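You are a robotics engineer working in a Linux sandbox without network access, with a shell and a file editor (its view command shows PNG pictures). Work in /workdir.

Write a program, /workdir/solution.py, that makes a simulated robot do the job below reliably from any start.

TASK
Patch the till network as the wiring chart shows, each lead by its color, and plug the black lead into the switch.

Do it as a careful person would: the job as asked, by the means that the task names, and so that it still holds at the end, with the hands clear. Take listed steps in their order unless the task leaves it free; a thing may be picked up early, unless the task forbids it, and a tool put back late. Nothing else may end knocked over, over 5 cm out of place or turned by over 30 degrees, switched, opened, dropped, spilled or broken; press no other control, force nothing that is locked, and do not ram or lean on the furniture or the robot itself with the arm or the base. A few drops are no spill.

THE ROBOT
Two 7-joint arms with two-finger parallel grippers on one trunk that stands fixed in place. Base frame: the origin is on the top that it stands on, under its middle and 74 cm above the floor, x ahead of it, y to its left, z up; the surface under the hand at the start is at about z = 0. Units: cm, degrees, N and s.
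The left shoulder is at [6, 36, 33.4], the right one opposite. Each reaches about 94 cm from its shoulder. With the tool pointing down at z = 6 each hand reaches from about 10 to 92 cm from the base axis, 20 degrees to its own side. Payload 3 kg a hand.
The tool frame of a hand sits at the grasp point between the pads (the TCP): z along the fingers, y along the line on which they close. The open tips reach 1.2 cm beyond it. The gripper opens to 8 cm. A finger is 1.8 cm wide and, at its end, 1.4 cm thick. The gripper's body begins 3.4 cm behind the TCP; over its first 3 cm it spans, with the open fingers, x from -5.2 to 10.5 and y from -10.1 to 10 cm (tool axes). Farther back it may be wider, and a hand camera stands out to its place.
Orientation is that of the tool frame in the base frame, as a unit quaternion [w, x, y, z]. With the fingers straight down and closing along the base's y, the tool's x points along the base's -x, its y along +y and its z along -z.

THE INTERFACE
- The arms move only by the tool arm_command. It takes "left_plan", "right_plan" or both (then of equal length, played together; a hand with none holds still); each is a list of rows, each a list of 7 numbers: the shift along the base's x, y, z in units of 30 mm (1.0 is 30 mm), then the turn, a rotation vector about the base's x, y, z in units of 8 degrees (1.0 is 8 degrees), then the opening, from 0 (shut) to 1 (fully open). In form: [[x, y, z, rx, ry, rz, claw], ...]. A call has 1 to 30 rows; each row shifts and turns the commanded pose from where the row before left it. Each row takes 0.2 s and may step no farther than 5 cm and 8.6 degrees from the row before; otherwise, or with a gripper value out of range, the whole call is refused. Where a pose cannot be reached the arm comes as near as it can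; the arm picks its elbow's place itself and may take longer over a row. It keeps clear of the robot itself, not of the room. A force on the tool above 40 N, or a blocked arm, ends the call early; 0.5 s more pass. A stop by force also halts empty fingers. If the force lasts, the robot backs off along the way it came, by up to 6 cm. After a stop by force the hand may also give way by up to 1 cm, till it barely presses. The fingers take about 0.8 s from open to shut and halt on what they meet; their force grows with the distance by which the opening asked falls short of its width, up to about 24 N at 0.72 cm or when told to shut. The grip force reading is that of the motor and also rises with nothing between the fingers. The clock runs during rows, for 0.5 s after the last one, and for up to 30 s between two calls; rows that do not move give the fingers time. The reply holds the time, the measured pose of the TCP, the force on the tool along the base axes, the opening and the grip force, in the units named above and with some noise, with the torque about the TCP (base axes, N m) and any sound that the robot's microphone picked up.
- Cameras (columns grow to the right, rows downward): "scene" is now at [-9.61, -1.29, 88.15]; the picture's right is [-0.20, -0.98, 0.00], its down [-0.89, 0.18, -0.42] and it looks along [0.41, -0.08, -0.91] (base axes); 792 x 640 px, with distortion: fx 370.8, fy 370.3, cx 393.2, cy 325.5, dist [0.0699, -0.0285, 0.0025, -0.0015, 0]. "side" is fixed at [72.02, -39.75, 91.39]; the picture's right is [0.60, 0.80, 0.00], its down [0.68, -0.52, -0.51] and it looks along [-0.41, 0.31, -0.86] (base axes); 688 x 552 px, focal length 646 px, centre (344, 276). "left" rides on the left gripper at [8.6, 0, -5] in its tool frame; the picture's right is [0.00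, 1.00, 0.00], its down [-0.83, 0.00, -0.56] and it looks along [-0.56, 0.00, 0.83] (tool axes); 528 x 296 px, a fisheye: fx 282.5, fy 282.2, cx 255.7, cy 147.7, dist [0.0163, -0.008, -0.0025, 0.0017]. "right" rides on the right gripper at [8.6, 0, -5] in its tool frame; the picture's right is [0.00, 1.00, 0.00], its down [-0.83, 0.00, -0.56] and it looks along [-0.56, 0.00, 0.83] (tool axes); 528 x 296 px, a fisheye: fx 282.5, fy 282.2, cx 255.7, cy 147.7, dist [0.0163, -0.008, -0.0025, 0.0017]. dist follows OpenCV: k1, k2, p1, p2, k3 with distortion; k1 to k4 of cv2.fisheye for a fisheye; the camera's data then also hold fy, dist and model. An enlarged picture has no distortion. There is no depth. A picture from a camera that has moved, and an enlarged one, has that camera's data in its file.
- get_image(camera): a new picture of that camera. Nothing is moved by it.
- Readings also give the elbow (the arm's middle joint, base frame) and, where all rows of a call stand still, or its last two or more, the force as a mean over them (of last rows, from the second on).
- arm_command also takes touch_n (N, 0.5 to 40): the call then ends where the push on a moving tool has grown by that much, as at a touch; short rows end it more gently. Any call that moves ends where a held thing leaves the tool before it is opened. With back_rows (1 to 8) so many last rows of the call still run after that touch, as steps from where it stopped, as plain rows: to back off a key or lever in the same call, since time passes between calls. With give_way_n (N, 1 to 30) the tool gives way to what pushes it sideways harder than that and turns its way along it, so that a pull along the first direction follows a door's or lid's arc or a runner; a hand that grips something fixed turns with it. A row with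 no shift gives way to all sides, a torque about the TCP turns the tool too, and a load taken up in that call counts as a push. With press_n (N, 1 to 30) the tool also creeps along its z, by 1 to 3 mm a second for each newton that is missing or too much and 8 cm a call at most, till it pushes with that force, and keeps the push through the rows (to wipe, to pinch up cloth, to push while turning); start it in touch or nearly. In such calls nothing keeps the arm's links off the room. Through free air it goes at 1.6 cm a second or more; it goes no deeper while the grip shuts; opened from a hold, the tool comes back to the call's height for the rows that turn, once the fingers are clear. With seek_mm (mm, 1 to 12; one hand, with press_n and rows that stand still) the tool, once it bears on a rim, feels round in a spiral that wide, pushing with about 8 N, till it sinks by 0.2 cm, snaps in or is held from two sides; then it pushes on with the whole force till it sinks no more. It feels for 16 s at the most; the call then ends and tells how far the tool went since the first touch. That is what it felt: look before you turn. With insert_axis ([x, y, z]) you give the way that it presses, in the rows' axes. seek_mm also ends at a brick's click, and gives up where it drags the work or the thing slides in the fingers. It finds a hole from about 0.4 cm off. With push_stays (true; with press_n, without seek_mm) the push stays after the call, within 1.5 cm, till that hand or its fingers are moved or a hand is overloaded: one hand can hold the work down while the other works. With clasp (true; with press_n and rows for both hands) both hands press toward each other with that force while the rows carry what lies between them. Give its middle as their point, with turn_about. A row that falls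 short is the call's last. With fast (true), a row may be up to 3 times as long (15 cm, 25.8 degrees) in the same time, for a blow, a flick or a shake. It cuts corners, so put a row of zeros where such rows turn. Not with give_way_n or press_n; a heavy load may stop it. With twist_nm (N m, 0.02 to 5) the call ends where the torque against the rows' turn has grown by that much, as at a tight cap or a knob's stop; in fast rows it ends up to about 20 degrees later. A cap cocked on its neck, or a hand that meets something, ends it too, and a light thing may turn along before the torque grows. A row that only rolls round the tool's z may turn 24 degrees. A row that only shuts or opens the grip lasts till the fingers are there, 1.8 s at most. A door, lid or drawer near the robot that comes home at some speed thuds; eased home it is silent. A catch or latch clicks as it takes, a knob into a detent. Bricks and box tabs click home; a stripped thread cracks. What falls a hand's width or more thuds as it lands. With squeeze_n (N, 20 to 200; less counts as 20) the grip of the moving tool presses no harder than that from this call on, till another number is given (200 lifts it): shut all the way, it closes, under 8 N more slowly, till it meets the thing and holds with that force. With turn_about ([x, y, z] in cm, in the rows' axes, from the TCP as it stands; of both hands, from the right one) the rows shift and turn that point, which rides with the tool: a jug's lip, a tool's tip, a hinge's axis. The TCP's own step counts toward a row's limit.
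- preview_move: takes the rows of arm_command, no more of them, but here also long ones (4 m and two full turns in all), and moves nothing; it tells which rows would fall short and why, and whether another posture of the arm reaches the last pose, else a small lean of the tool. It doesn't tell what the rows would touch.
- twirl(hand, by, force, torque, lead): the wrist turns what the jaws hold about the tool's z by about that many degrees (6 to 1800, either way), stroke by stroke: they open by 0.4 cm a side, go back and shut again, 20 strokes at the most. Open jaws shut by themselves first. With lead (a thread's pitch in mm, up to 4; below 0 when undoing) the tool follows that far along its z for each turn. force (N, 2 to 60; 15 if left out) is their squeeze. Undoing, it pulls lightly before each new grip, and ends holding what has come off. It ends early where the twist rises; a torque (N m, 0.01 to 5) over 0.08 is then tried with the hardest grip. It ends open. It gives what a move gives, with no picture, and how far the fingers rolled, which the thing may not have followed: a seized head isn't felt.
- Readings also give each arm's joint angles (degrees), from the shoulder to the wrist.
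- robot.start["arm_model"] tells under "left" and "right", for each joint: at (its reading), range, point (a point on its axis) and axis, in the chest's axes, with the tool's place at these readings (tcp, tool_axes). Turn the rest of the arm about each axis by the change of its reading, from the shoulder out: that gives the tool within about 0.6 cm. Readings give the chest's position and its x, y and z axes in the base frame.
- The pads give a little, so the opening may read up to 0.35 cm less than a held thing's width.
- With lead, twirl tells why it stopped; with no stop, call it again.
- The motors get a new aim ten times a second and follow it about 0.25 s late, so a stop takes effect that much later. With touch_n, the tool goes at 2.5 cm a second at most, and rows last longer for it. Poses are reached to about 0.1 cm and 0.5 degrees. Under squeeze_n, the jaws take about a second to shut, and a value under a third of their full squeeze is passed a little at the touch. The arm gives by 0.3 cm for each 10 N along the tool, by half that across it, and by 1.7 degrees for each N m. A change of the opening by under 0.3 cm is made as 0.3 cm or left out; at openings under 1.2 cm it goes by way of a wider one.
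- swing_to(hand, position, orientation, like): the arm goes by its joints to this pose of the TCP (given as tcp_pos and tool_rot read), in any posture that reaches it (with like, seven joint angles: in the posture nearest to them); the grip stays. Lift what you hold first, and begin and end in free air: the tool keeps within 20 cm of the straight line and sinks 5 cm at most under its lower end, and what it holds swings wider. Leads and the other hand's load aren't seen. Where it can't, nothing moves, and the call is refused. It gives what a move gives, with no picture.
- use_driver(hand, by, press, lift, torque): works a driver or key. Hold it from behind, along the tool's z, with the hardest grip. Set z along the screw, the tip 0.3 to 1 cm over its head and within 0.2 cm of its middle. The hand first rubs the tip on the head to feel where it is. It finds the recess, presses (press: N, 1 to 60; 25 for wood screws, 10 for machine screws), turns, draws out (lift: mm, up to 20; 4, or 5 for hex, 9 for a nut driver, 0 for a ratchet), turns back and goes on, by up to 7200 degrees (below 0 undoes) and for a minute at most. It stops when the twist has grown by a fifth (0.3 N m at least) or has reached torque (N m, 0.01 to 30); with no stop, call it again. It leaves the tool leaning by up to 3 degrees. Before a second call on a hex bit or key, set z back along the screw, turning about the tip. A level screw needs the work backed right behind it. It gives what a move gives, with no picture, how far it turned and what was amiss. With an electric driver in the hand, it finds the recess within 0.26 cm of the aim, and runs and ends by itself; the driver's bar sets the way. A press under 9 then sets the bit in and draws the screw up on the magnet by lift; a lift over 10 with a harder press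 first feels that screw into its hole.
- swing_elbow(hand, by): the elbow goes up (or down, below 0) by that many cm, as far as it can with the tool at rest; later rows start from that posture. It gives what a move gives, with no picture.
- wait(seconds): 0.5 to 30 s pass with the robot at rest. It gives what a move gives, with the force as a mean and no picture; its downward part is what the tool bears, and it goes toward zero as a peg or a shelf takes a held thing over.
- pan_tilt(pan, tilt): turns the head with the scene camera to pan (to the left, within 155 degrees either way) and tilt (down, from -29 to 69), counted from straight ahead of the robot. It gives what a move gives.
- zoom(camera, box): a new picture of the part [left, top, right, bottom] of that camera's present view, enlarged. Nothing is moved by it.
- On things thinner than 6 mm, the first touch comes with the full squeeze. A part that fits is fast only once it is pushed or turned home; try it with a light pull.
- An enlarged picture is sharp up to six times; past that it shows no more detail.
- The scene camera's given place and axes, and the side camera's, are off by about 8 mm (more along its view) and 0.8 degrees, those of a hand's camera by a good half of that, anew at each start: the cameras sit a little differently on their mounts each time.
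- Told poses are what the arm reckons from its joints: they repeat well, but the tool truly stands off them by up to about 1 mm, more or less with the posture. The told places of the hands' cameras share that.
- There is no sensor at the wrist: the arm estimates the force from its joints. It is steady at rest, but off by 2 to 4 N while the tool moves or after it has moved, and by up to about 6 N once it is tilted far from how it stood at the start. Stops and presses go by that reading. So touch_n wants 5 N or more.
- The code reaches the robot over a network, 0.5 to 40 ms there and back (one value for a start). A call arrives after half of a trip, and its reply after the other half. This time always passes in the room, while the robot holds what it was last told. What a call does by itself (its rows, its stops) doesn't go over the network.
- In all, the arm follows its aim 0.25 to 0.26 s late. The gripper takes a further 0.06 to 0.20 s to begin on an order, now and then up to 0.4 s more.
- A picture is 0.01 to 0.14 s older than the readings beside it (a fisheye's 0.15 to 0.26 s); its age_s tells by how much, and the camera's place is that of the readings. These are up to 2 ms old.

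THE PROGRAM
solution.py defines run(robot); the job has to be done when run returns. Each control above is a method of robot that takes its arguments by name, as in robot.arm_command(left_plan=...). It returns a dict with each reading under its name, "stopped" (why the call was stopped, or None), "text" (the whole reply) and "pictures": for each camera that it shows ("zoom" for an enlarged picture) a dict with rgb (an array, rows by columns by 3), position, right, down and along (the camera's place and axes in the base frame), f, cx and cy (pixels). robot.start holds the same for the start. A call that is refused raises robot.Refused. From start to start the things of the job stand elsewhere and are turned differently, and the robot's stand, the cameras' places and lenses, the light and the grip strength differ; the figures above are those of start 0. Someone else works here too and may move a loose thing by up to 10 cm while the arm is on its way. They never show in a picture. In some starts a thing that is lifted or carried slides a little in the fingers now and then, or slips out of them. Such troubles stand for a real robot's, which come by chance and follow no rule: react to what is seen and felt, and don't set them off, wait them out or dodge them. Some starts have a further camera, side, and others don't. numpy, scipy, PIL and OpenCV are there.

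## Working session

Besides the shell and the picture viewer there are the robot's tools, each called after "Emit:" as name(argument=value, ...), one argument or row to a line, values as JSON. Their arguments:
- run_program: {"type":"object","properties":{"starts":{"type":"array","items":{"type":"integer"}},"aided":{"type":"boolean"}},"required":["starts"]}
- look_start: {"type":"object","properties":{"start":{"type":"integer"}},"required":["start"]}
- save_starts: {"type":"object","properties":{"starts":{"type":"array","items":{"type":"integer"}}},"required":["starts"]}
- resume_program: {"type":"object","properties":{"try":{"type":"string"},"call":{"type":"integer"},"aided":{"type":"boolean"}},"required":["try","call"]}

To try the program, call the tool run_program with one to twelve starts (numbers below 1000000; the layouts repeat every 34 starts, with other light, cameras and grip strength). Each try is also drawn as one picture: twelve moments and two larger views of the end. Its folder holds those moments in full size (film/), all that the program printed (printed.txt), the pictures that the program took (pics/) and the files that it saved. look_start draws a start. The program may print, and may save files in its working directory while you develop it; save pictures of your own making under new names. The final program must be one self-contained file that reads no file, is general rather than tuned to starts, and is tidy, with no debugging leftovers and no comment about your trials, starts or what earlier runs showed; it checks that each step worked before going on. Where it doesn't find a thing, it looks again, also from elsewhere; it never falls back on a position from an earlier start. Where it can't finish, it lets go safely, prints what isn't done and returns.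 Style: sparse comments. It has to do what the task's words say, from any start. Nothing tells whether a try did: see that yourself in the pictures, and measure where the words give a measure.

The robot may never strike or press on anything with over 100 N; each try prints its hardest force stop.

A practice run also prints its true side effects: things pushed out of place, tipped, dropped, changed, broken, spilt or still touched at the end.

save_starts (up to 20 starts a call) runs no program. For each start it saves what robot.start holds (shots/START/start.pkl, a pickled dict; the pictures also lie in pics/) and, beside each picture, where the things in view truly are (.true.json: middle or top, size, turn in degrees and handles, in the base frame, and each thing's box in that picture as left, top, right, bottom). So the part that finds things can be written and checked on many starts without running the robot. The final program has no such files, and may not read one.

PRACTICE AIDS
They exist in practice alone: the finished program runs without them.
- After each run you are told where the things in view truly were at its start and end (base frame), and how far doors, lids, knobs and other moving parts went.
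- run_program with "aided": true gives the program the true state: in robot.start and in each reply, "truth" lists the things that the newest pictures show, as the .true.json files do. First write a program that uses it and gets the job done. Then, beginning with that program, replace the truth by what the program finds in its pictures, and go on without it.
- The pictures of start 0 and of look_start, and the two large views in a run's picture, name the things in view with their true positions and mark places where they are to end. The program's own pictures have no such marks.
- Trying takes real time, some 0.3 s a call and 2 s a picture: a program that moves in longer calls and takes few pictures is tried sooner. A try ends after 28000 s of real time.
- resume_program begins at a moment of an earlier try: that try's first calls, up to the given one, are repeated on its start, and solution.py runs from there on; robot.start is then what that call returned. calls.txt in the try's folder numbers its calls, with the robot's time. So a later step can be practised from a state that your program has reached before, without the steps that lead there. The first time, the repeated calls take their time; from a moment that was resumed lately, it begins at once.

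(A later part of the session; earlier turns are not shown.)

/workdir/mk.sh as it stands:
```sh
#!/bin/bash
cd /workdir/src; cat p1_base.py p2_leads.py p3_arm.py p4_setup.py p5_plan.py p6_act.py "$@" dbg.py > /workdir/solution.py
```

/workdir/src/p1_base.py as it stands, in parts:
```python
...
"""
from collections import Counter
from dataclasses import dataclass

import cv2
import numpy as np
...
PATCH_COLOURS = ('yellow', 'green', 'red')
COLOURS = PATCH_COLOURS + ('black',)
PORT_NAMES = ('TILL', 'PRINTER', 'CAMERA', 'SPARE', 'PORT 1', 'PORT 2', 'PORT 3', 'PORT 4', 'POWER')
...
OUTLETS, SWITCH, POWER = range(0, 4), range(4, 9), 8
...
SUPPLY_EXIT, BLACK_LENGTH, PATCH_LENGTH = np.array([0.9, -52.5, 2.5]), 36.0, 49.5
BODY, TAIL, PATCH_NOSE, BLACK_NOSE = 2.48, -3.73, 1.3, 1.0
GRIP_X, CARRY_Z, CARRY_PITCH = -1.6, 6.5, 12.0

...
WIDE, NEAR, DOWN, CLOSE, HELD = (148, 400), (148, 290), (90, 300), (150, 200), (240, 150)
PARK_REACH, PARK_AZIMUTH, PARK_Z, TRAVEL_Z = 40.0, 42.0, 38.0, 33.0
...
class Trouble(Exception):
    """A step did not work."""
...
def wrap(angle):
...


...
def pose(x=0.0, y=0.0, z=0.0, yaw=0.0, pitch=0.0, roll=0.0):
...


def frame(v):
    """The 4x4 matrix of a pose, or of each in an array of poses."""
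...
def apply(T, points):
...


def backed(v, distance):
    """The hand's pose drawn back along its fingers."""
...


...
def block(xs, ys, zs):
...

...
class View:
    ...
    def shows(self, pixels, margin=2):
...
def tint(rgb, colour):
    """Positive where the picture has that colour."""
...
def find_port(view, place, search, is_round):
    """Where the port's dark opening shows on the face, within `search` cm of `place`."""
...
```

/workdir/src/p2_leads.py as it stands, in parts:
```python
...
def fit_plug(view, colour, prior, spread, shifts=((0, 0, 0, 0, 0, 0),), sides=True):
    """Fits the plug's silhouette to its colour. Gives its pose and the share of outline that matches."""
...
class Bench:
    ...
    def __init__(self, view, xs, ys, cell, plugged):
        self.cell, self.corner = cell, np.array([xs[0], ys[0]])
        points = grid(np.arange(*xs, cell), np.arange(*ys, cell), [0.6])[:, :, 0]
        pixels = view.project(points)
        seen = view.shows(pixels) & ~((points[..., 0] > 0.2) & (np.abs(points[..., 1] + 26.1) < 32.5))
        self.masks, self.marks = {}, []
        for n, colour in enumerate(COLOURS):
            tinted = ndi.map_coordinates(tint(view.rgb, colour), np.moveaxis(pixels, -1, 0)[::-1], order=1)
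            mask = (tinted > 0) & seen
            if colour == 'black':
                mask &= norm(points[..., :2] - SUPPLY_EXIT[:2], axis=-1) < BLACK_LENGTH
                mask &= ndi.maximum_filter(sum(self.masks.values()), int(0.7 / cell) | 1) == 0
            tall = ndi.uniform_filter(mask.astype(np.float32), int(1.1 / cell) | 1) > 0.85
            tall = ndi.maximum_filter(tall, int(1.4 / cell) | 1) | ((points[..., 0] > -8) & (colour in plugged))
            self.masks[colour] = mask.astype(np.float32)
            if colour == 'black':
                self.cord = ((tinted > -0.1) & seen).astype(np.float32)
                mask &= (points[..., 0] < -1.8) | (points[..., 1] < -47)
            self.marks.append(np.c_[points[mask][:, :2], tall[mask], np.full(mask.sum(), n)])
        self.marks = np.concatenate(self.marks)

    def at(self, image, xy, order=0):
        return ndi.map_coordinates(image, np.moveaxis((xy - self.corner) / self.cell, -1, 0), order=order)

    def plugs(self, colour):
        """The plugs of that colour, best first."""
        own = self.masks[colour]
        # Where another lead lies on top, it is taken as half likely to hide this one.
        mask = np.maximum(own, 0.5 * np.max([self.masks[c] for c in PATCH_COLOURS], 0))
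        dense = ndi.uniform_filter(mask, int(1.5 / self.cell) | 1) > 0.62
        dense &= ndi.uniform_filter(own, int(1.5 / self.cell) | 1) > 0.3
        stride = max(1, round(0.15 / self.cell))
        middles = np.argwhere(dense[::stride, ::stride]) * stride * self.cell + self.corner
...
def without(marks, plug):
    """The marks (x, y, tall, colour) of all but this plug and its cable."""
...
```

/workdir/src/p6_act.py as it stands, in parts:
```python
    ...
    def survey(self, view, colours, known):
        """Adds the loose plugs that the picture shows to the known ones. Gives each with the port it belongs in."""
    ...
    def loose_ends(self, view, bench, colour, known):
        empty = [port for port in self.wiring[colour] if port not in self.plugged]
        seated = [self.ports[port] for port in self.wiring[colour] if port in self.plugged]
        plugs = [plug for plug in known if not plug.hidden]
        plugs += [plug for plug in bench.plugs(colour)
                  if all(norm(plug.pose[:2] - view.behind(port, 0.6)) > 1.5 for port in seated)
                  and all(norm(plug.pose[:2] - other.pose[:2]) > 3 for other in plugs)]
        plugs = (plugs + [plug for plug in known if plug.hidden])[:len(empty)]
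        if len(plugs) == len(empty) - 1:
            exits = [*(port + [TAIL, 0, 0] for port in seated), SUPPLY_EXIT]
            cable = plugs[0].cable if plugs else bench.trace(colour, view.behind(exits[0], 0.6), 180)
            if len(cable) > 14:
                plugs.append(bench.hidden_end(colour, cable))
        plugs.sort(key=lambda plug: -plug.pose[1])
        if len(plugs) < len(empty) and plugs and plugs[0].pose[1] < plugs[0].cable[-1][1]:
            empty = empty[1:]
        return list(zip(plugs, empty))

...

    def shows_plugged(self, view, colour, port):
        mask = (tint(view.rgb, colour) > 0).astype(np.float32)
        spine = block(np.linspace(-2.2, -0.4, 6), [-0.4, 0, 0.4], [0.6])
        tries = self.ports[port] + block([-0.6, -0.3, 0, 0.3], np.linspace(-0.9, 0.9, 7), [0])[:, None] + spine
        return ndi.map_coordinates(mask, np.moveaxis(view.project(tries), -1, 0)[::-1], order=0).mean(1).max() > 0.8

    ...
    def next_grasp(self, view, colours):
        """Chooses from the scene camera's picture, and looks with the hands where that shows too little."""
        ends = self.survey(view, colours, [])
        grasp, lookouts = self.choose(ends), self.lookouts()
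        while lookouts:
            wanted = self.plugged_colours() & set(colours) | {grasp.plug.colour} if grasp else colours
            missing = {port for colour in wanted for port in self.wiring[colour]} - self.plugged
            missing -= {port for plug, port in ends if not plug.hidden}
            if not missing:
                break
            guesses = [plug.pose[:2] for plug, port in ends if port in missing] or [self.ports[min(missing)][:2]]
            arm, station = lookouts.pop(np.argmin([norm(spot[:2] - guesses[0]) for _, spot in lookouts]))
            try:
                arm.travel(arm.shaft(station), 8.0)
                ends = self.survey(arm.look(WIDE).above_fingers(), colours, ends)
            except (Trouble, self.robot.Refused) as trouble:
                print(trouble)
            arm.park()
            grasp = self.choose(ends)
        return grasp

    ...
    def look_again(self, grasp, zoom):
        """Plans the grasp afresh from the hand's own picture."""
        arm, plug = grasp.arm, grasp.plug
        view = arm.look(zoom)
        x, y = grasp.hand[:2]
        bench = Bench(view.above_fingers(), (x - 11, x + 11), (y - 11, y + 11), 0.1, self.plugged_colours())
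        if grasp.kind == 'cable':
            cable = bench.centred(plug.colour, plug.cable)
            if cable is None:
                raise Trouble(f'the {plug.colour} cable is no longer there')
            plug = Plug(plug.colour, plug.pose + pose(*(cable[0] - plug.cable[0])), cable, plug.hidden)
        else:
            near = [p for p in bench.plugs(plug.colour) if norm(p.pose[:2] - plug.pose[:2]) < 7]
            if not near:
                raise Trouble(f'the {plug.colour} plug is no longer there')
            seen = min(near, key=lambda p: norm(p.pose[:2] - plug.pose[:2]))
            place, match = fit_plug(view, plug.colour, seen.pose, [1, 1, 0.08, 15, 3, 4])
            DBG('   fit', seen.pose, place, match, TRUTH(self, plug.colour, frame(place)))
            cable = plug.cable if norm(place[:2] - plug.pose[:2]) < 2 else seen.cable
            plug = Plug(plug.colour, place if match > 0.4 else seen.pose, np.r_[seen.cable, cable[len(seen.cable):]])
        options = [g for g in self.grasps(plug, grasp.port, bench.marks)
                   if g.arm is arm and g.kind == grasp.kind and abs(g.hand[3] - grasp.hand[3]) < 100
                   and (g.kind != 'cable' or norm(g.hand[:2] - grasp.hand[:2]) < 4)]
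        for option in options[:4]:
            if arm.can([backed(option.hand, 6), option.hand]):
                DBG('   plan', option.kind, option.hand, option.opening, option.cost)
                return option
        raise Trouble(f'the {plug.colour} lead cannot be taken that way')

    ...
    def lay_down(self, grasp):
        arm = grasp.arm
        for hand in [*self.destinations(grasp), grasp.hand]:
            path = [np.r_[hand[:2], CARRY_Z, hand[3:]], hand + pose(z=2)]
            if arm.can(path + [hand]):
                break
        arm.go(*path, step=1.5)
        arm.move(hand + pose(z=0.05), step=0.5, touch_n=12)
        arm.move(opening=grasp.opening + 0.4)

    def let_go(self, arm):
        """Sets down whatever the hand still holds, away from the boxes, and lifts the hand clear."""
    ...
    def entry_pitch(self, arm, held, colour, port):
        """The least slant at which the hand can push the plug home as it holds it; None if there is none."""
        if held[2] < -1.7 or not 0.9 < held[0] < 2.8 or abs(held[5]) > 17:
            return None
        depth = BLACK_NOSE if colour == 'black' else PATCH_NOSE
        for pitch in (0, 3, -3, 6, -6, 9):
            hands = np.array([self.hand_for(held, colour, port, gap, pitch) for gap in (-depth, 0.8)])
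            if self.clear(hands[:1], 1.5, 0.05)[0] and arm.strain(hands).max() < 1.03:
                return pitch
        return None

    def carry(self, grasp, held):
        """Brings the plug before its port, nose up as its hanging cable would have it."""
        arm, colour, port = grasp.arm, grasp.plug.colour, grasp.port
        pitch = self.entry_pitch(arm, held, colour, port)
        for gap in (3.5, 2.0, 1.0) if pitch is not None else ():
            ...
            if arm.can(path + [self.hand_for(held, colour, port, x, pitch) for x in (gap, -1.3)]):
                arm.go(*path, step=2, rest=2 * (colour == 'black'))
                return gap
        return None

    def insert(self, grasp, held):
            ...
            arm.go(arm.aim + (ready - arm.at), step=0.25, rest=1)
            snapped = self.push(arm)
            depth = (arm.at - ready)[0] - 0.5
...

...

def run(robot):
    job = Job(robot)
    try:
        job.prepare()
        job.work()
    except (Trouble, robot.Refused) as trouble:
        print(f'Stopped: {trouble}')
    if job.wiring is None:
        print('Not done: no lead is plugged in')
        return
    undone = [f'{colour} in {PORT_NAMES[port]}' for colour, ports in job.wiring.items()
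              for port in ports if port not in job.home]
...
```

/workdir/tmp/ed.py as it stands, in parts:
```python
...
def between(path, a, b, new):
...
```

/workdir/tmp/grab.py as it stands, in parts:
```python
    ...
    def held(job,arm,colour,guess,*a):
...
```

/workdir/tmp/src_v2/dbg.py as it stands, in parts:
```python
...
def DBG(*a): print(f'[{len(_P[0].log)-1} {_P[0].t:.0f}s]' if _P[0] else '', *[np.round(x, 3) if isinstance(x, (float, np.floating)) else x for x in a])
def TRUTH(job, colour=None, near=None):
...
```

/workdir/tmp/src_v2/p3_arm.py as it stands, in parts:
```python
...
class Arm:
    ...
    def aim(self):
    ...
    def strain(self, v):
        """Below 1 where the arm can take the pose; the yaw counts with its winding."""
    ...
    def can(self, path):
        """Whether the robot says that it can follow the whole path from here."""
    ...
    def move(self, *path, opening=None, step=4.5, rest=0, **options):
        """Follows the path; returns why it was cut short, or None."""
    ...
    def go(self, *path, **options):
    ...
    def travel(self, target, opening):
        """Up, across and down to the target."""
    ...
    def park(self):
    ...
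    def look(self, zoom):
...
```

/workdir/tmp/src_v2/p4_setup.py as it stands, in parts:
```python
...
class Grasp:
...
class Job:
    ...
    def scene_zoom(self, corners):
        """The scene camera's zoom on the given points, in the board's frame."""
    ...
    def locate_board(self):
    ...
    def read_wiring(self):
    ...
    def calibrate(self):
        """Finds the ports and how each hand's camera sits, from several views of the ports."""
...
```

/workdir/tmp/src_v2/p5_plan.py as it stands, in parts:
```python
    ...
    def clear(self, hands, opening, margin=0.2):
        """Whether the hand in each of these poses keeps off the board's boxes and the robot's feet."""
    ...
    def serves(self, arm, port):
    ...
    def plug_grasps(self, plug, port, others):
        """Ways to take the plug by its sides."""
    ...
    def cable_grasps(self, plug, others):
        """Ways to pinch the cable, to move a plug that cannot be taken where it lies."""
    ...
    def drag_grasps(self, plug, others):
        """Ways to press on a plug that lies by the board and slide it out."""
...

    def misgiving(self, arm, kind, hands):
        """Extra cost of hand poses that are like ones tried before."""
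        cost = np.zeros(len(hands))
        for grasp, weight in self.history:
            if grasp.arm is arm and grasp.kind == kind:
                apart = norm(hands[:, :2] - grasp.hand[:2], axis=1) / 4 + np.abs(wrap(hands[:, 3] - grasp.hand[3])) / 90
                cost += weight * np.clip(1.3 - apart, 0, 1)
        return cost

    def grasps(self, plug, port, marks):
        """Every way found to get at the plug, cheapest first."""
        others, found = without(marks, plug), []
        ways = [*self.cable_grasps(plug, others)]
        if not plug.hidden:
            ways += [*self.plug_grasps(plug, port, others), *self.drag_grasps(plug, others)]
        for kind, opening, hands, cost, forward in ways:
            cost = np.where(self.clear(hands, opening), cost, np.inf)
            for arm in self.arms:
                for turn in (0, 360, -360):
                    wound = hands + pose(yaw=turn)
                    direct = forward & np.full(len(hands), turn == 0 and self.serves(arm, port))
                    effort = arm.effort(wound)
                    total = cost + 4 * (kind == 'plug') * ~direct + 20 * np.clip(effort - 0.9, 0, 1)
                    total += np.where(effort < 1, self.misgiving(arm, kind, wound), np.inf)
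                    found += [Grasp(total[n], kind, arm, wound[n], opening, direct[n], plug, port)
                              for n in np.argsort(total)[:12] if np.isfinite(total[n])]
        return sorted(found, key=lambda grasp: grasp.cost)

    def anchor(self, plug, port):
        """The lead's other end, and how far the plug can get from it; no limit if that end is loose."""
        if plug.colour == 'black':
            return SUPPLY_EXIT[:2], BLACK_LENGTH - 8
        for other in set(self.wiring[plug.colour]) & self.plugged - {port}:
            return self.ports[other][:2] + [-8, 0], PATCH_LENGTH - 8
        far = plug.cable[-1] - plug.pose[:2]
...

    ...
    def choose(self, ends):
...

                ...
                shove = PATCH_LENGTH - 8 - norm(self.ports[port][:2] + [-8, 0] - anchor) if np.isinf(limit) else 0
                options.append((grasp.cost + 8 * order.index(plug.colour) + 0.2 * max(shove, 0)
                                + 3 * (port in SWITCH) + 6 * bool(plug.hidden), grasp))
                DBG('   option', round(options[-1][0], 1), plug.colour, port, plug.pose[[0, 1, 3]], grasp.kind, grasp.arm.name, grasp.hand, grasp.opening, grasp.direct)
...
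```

```bash
cd /workdir; cat > tmp/e.py <<'EOF'
import sys; sys.path.insert(0,'tmp'); from ed import *
sub('p1_base.py',"from collections import Counter\n","")
between('p2_leads.py',"        self.masks, self.marks = {}, []","    def at(self",'''        tints = {colour: ndi.map_coordinates(tint(view.rgb, colour), np.moveaxis(pixels, -1, 0)[::-1], order=1)
                 for colour in COLOURS}
        masks = {colour: (tinted > 0) & seen for colour, tinted in tints.items()}
        # The blurred edge between green and wood looks yellow, and the shade beside a lead black.
        masks['yellow'] &= ~ndi.maximum_filter(masks['green'], 3)
        masks['black'] &= ~ndi.maximum_filter(np.any([masks[c] for c in PATCH_COLOURS], 0), int(0.7 / cell) | 1)
        masks['black'] &= norm(points[..., :2] - SUPPLY_EXIT[:2], axis=-1) < BLACK_LENGTH
        self.masks = {colour: mask.astype(np.float32) for colour, mask in masks.items()}
        self.cord = ((tints['black'] > -0.1) & seen).astype(np.float32)
        self.plugs = {colour: self.find_plugs(colour) for colour in COLOURS}
        masks['black'] &= (points[..., 0] < -1.8) | (points[..., 1] < -47)
        marks, nose = [], block(np.arange(0, 1.2, cell), np.arange(-0.5, 0.55, cell), [0])
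        for n, colour in enumerate(COLOURS):
            mask = ndi.binary_opening(masks[colour], np.ones((2, 2)))
            tall = ndi.uniform_filter(self.masks[colour], int(1.1 / cell) | 1) > 0.85
            tall = ndi.maximum_filter(tall, int(1.4 / cell) | 1) | ((points[..., 0] > -8) & (colour in plugged))
            marks.append(np.c_[points[mask][:, :2], tall[mask], np.full(mask.sum(), n)])
            marks += [np.c_[apply(frame(plug.pose), nose)[:, :2], np.tile([1, n], (len(nose), 1))] for plug in self.plugs[colour]]
        self.marks = np.concatenate(marks)

''')
sub('p2_leads.py',"    def plugs(self, colour):","    def find_plugs(self, colour):")
sub('p6_act.py',"bench.plugs(colour)","bench.plugs[colour]")
sub('p6_act.py',"bench.plugs(plug.colour)","bench.plugs[plug.colour]")

between('p5_plan.py',"    def misgiving(","    def anchor(",'''    def misgiving(self, arm, kind, hands):
        """Extra cost of hand poses that are like ones tried before."""
        cost = np.zeros(len(hands))
        for grasp, weight in self.history:
            if grasp.kind == kind:
                apart = norm(hands[:, :2] - grasp.hand[:2], axis=1) / 4 + np.abs(wrap(hands[:, 3] - grasp.hand[3])) / 90
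                cost += weight * np.clip(1.3 - apart, 0, 1) * (1 if grasp.arm is arm else 0.4)
        return cost

    def grasps(self, plug, port, marks, like=None):
        """The ways found to get at the plug, cheapest first; with `like`, only those near that grasp."""
        others, found = without(marks, plug), []
        ways = [*self.cable_grasps(plug, others)]
        if not plug.hidden:
            ways += [*self.plug_grasps(plug, port, others), *self.drag_grasps(plug, others)]
        for kind, opening, hands, cost, forward in ways:
            if like and like.kind != kind:
                continue
            cost = np.where(self.clear(hands, opening), cost, np.inf)
            for arm, turn in product([like.arm] if like else self.arms, (0, 360, -360)):
                wound = hands + pose(yaw=turn)
                direct = forward & np.full(len(hands), turn == 0 and self.serves(arm, port))
                effort = arm.effort(wound)
                total = cost + 4 * (kind == 'plug') * ~direct + np.where(effort < 1, 20 * np.clip(effort - 0.9, 0, 1), np.inf)
                if like:
                    apart = norm(wound[:, :2] - like.hand[:2], axis=1) * (kind == 'cable')
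                    total += np.where((np.abs(wound[:, 3] - like.hand[3]) < 100) & (apart < 5), apart / 2, np.inf)
                else:
                    total += self.misgiving(arm, kind, wound)
                found += [Grasp(total[n], kind, arm, wound[n], opening, direct[n], plug, port)
                          for n in np.argsort(total)[:6] if np.isfinite(total[n])]
        return sorted(found, key=lambda grasp: grasp.cost)

''')
sub('p1_base.py',"from dataclasses import dataclass\n","from dataclasses import dataclass\nfrom itertools import product\n")
sub('p5_plan.py','''                options.append((grasp.cost + 8 * order.index(plug.colour) + 0.2 * max(shove, 0)
                                + 3 * (port in SWITCH) + 6 * bool(plug.hidden), grasp))''','''                setbacks = sum(weight for tried, weight in self.history if tried.port == port)
                options.append((grasp.cost + 12 * order.index(plug.colour) + 0.2 * max(shove, 0) + setbacks / 2
                                + 3 * (port in SWITCH) + 6 * bool(plug.hidden), grasp))''')

between('p6_act.py',"    def shows_plugged(","        grasp, lookouts = ",'''    def next_grasp(self, colours):
        """Chooses from the scene camera's picture, and looks with the hands where that shows too little."""
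        self.park()
        ends = self.survey(self.scene_zoom(block([-34, 8], [20, -66], [0])), colours, [])
''')
between('p6_act.py',"        options = [g for g in self.grasps(","            if arm.can([backed(option",'''        for option in self.grasps(plug, grasp.port, bench.marks, grasp)[:6]:
''')
sub('p6_act.py',"        arm.go(*path, step=1.5)\n","        arm.go(*path, step=1.5, touch_n=SNAG)\n")
sub('p6_act.py',"arm.go(*path, step=2, rest=2 * (colour == 'black'))","arm.go(*path, step=2, touch_n=SNAG)")
sub('p1_base.py',"GRIP_X, CARRY_Z, CARRY_PITCH = -1.6, 6.5, 12.0","GRIP_X, CARRY_Z, CARRY_PITCH, SNAG = -1.6, 6.5, 12.0, 15.0")
sub('p6_act.py',"        if held[2] < -1.7 or not","        if held[2] - held[0] * np.sin(np.radians(held[4])) < -1.65 or not")
between('p6_act.py',"            snapped = self.push(arm)","def run(robot)",'''            snapped = self.push(arm, press_n=27, seek_mm=3)
            depth = (arm.at - ready)[0] - 0.5
            DBG('   depth', depth, 'pitch', pitch, snapped, arm.at - ready, arm.force, TRUTH(self, colour, frame(arm.at) @ frame(held)))
            if not snapped and depth > 0.55:
                snapped = self.push_firmly(arm)
                depth = (arm.at - ready)[0] - 0.5
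            if snapped or depth > 0.75:
                self.plugged.add(port)
                if snapped:
                    self.home.add(port)
                arm.move(opening=2.6)
                return None
            # Where the tip met the face tells how far the plug stands out of the fingers.
            held[0] -= min(depth, 0.3)
            arm.go(arm.aim - pose(1.3), step=0.5)
        raise Trouble(f'the {colour} plug does not go into {PORT_NAMES[port]}')

    def push(self, arm, **options):
        """Pushes the held plug towards its port; tells whether it was heard to snap in."""
        arm.move(rest=8, insert_axis=frame(self.board)[:3, 0].tolist(), **options)
        DBG('   push', options, [l for l in self.reply['text'].split('\\n') if 'went' in l], arm.at, arm.force)
        return any('heard' in line and ('snap' in line or 'click' in line) for line in self.reply['text'].splitlines())

    def push_firmly(self, arm):
        return any([self.push(arm, press_n=force) for force in (30, 30, 2)])

    def check(self, colour, port):
        """Looks at a port that should hold its plug, and pushes the plug again unless it is known to be home."""
        seat = pose(*self.ports[port])
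        hover = seat + pose(-1.5, 0, 6)
        arm, idle = sorted(self.arms, key=lambda a: max(0.93, a.strain(seat - pose(4))) + a.goal[2] / 2000)
        idle.park()
        if abs(arm.aim[2] - hover[2]) < 0.5 and arm.can([hover]):
            arm.go(hover, rest=2)
        else:
            arm.travel(hover, 2.6)
        view = arm.look(CLOSE)
        place, match = fit_plug(view, colour, seat, [1, 0.2, 0.03, 3, 4, 3], [pose(), pose(-0.6), pose(-1.1)])
        DBG('   in port', colour, port, place - seat, match, TRUTH(self, colour, frame(place)))
        if match < 0.35:
            if port not in self.home or find_port(view, seat[:3], 0.2, port == POWER) is not None:
                self.plugged.discard(port)
                self.home.discard(port)
        elif port not in self.home or place[0] < seat[0] - 0.35:
            grip = pose(place[0] + GRIP_X, place[1], place[2] + 0.6)
            arm.go(backed(grip, 3))
            if arm.move(grip, step=0.5, touch_n=12) and arm.at[2] > grip[2] + 0.3:
                raise Trouble(f'the fingers did not get round the plug in {PORT_NAMES[port]}')
            arm.move(opening=0.0)
            start = arm.at[0]
            if self.push_firmly(arm) or place[0] + arm.at[0] - start > seat[0] - 0.25:
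                self.home.add(port)
            arm.move(opening=2.6)

    # ------------------------------------------------------------ the whole job

    def prepare(self):
        for arm in self.arms:
            arm.move(np.r_[arm.aim[:2], max(arm.aim[2], PARK_Z), arm.aim[3:]])
        self.park()
        self.locate_board()
        self.read_wiring()
        self.calibrate()

    def ends(self, colours):
        return sorted(((colour, port) for colour in colours for port in self.wiring[colour]), key=lambda end: end[1])

    def unfinished(self, colours):
        return [colour for colour in colours if not self.home >= set(self.wiring[colour])]

    def attempt(self, action, *arguments):
        try:
            action(*arguments)
            return True
        except (Trouble, self.robot.Refused) as trouble:
            print(f'{trouble}; looking again')
        for arm in self.arms:
            self.let_go(arm)
        return False

    def advance(self, colours):
        """Plugs in one plug, or moves a lead so that this becomes possible."""
        grasp = self.next_grasp(colours)
        if grasp is None:
            raise Trouble(f'no way is seen to take a lead ({", ".join(colours)})')
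        DBG('DO', grasp.plug.colour, grasp.port, grasp.kind, grasp.arm.name, grasp.hand, grasp.direct)
        went_well = self.attempt(self.handle, grasp)
        self.history = [(tried, 0.9 * weight) for tried, weight in self.history]
        if grasp.port not in self.plugged:
            self.history.append((grasp, 2.0 if went_well else 5.0))

    def work(self):
        for colours, rounds in ((PATCH_COLOURS, 45), (COLOURS, 15)):
            for _ in range(rounds):
                self.attempt(self.advance, self.unfinished(colours))
                last = not self.unfinished(colours)
                for colour, port in self.ends(colours):
                    for _ in range(3):
                        if port in self.plugged - self.home:
                            self.attempt(self.check, colour, port)
                if not self.unfinished(colours):
                    for colour, port in self.ends(colours):
                        self.attempt(self.check, colour, port)
                DBG('plugged', self.plugged, 'home', self.home)
                if not self.unfinished(colours):
                    break


''')
sub('p6_act.py',"                last = not self.unfinished(colours)\n","")
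between('p6_act.py',"def run(robot)",None,'''def run(robot):
    job = Job(robot)
    if job.attempt(job.prepare) or job.attempt(job.prepare):
        job.attempt(job.work)
    job.attempt(job.park)
    if job.wiring is None:
        print('Not done: no lead is plugged in')
        return
    undone = [f'{colour} in {PORT_NAMES[port]}' for colour, port in job.ends(COLOURS) if port not in job.home]
    print('Not done: ' + ', '.join(undone) if undone else 'All leads are plugged in as the chart shows.')
''')
EOF
python tmp/e.py; ./mk.sh; python tmp/rr.py 014_start0 60 | cut -c1-200; cat tmp/t_survey.py
```

```text
[24 26s] adjust 17 17 0.002 [39.49 17.06 -0.01 -0.03  0.    0.  ] [-0.01  0.01 -0.01] [-0.    0.   -0.   -0.    0.   -0.    0.33  0.28 -0.63  0.38  0.29  0.03] 0.014
[39 49s] adjust 33 33 0.002 [39.52 17.03 -0.01 -0.03  0.    0.  ] [-0.01  0.02  0.  ] [ 0.23 -0.41 -0.69  0.19  0.1   0.31  0.31  0.3  -0.61  0.38  0.27  0.03] 0.026
[43 56s] scene fix 8 [ 0.14 -0.04 -0.28  0.49  0.    0.57] 0.42
[44 56s]    option 24.7 yellow 0 [-23.23   0.68 102.22] plug right [-22.89  -0.89   1.33 102.22   0.     0.  ] 3.0 True
[44 56s]    option 28.9 yellow 6 [-12.9  -47.03 -77.58] plug left [-13.19 -45.46   1.58 -77.58   0.    -5.  ] 3.0 True
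[44 56s]    option 3.4 green 1 [-16.1   11.63 102.68] plug right [-15.72   9.94   1.51 102.68  14.     0.  ] 3.0 True
[44 56s]    option 7.4 green 4 [ -4.15 -35.92 -83.54] plug left [ -4.56 -34.36   1.95 -83.54   0.    13.  ] 3.0 True
[44 56s]    option 15.6 red 2 [-6.6   5.33 65.4 ] plug right [-7.38  3.93  1.77 65.4   0.   -9.  ] 3.0 True
[44 56s]    option 17.6 red 7 [ -8.99 -42.65 -78.39] plug left [ -9.41 -41.1    2.1  -78.39   0.     5.  ] 3.0 True
[44 56s] DO green 1 plug right [-15.72   9.94   1.51 102.68  14.     0.  ] True
[49 68s]    fit [-16.55  12.23   0.7  104.21   0.     0.  ] [-16.39  11.56   0.74 104.34  -1.95   1.62] 0.915 err [-0.02 -0.08  0.02  0.31 -1.95]
[50 68s]    plan plug [-15.96   9.88   1.6  104.34  14.     0.  ] 3.0 1.543
[52 69s]    fit [-16.62  12.5    0.7  103.57   0.     0.  ] [-16.41  11.6    0.69 103.52  -1.27   0.72] 1.0 err [-0.04 -0.04 -0.02 -0.5  -1.27]
[53 69s]    plan plug [-16.     9.91   1.54 103.52  14.     0.  ] 3.0 1.556
[56 73s]    down [ 0.06 -0.13  0.54  0.08 -0.17  0.07] [-0.6 -0.5 -0.3]
the fingers did not get down to the green lead; looking again
[56 73s] plugged set() home set()
DIVERGED at 58 zoom swing_to
real 5 cpu 6 calls 58
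import sys,time; sys.path.insert(0,'tmp'); sys.path.insert(0,'.')
from replay import *
import solution as S
from solution import *
from util import *
import glob
ims=[]
for run,b in (('009_start7',pose(23.54,6.43,0,45)),('009_start8',pose(39.52,57.06,0,.46)),('009_start11',pose(40.4,26.37)),('009_start27',pose(32,36.75))):
    r=Fake('runs/'+run); job=Job(r); job.board=b; job.wiring={'yellow':[0,6],'green':[1,4],'red':[2,7],'black':[8]}
    z=[x for n,k,x in r.log if n=='zoom' and k['camera']=='scene'][2]
    v=View.of(z['pictures']['zoom']); v=v.placed(inv(frame(b))@v.T)
    t=time.time(); ends=job.survey(v,COLOURS,[]); t1=time.time(); g=job.choose(ends); print(run,t1-t,time.time()-t1)
    B=Bench(v,(-42,4),(-72,26),.15,set()); print([len(p.cable) for p,_ in ends]); im=v.sample(grid(np.arange(-42,4,.15),np.arange(-72,26,.15),[.6])[:,:,0])[0].copy()
    for c,col in zip(COLOURS,((255,255,0),(0,255,0),(255,0,0),(0,0,255))): im[B.masks[c]>0]=col
    for p,port in ends:
        q=((p.cable-B.corner)/B.cell)[:,::-1]; cv2.polylines(im,[q.astype(np.int32)],False,(255,255,255),1)
        a=((np.array([p.pose[:2],p.pose[:2]+2*heading(p.pose[3])])-B.corner)/B.cell)[:,::-1].astype(int); cv2.arrowedLine(im,tuple(a[0]),tuple(a[1]),(0,0,0),2)
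    ims.append(im[::-1,::-1])
    for p,port in ends:
        g=job.grasps(p,port,B.marks)
        if g and not g[0].direct: t=time.time(); job.destinations(g[0]); print('   for',p.colour,port,time.time()-t)
save('tmp/a.png',*ims,cols=2,w=960)
```

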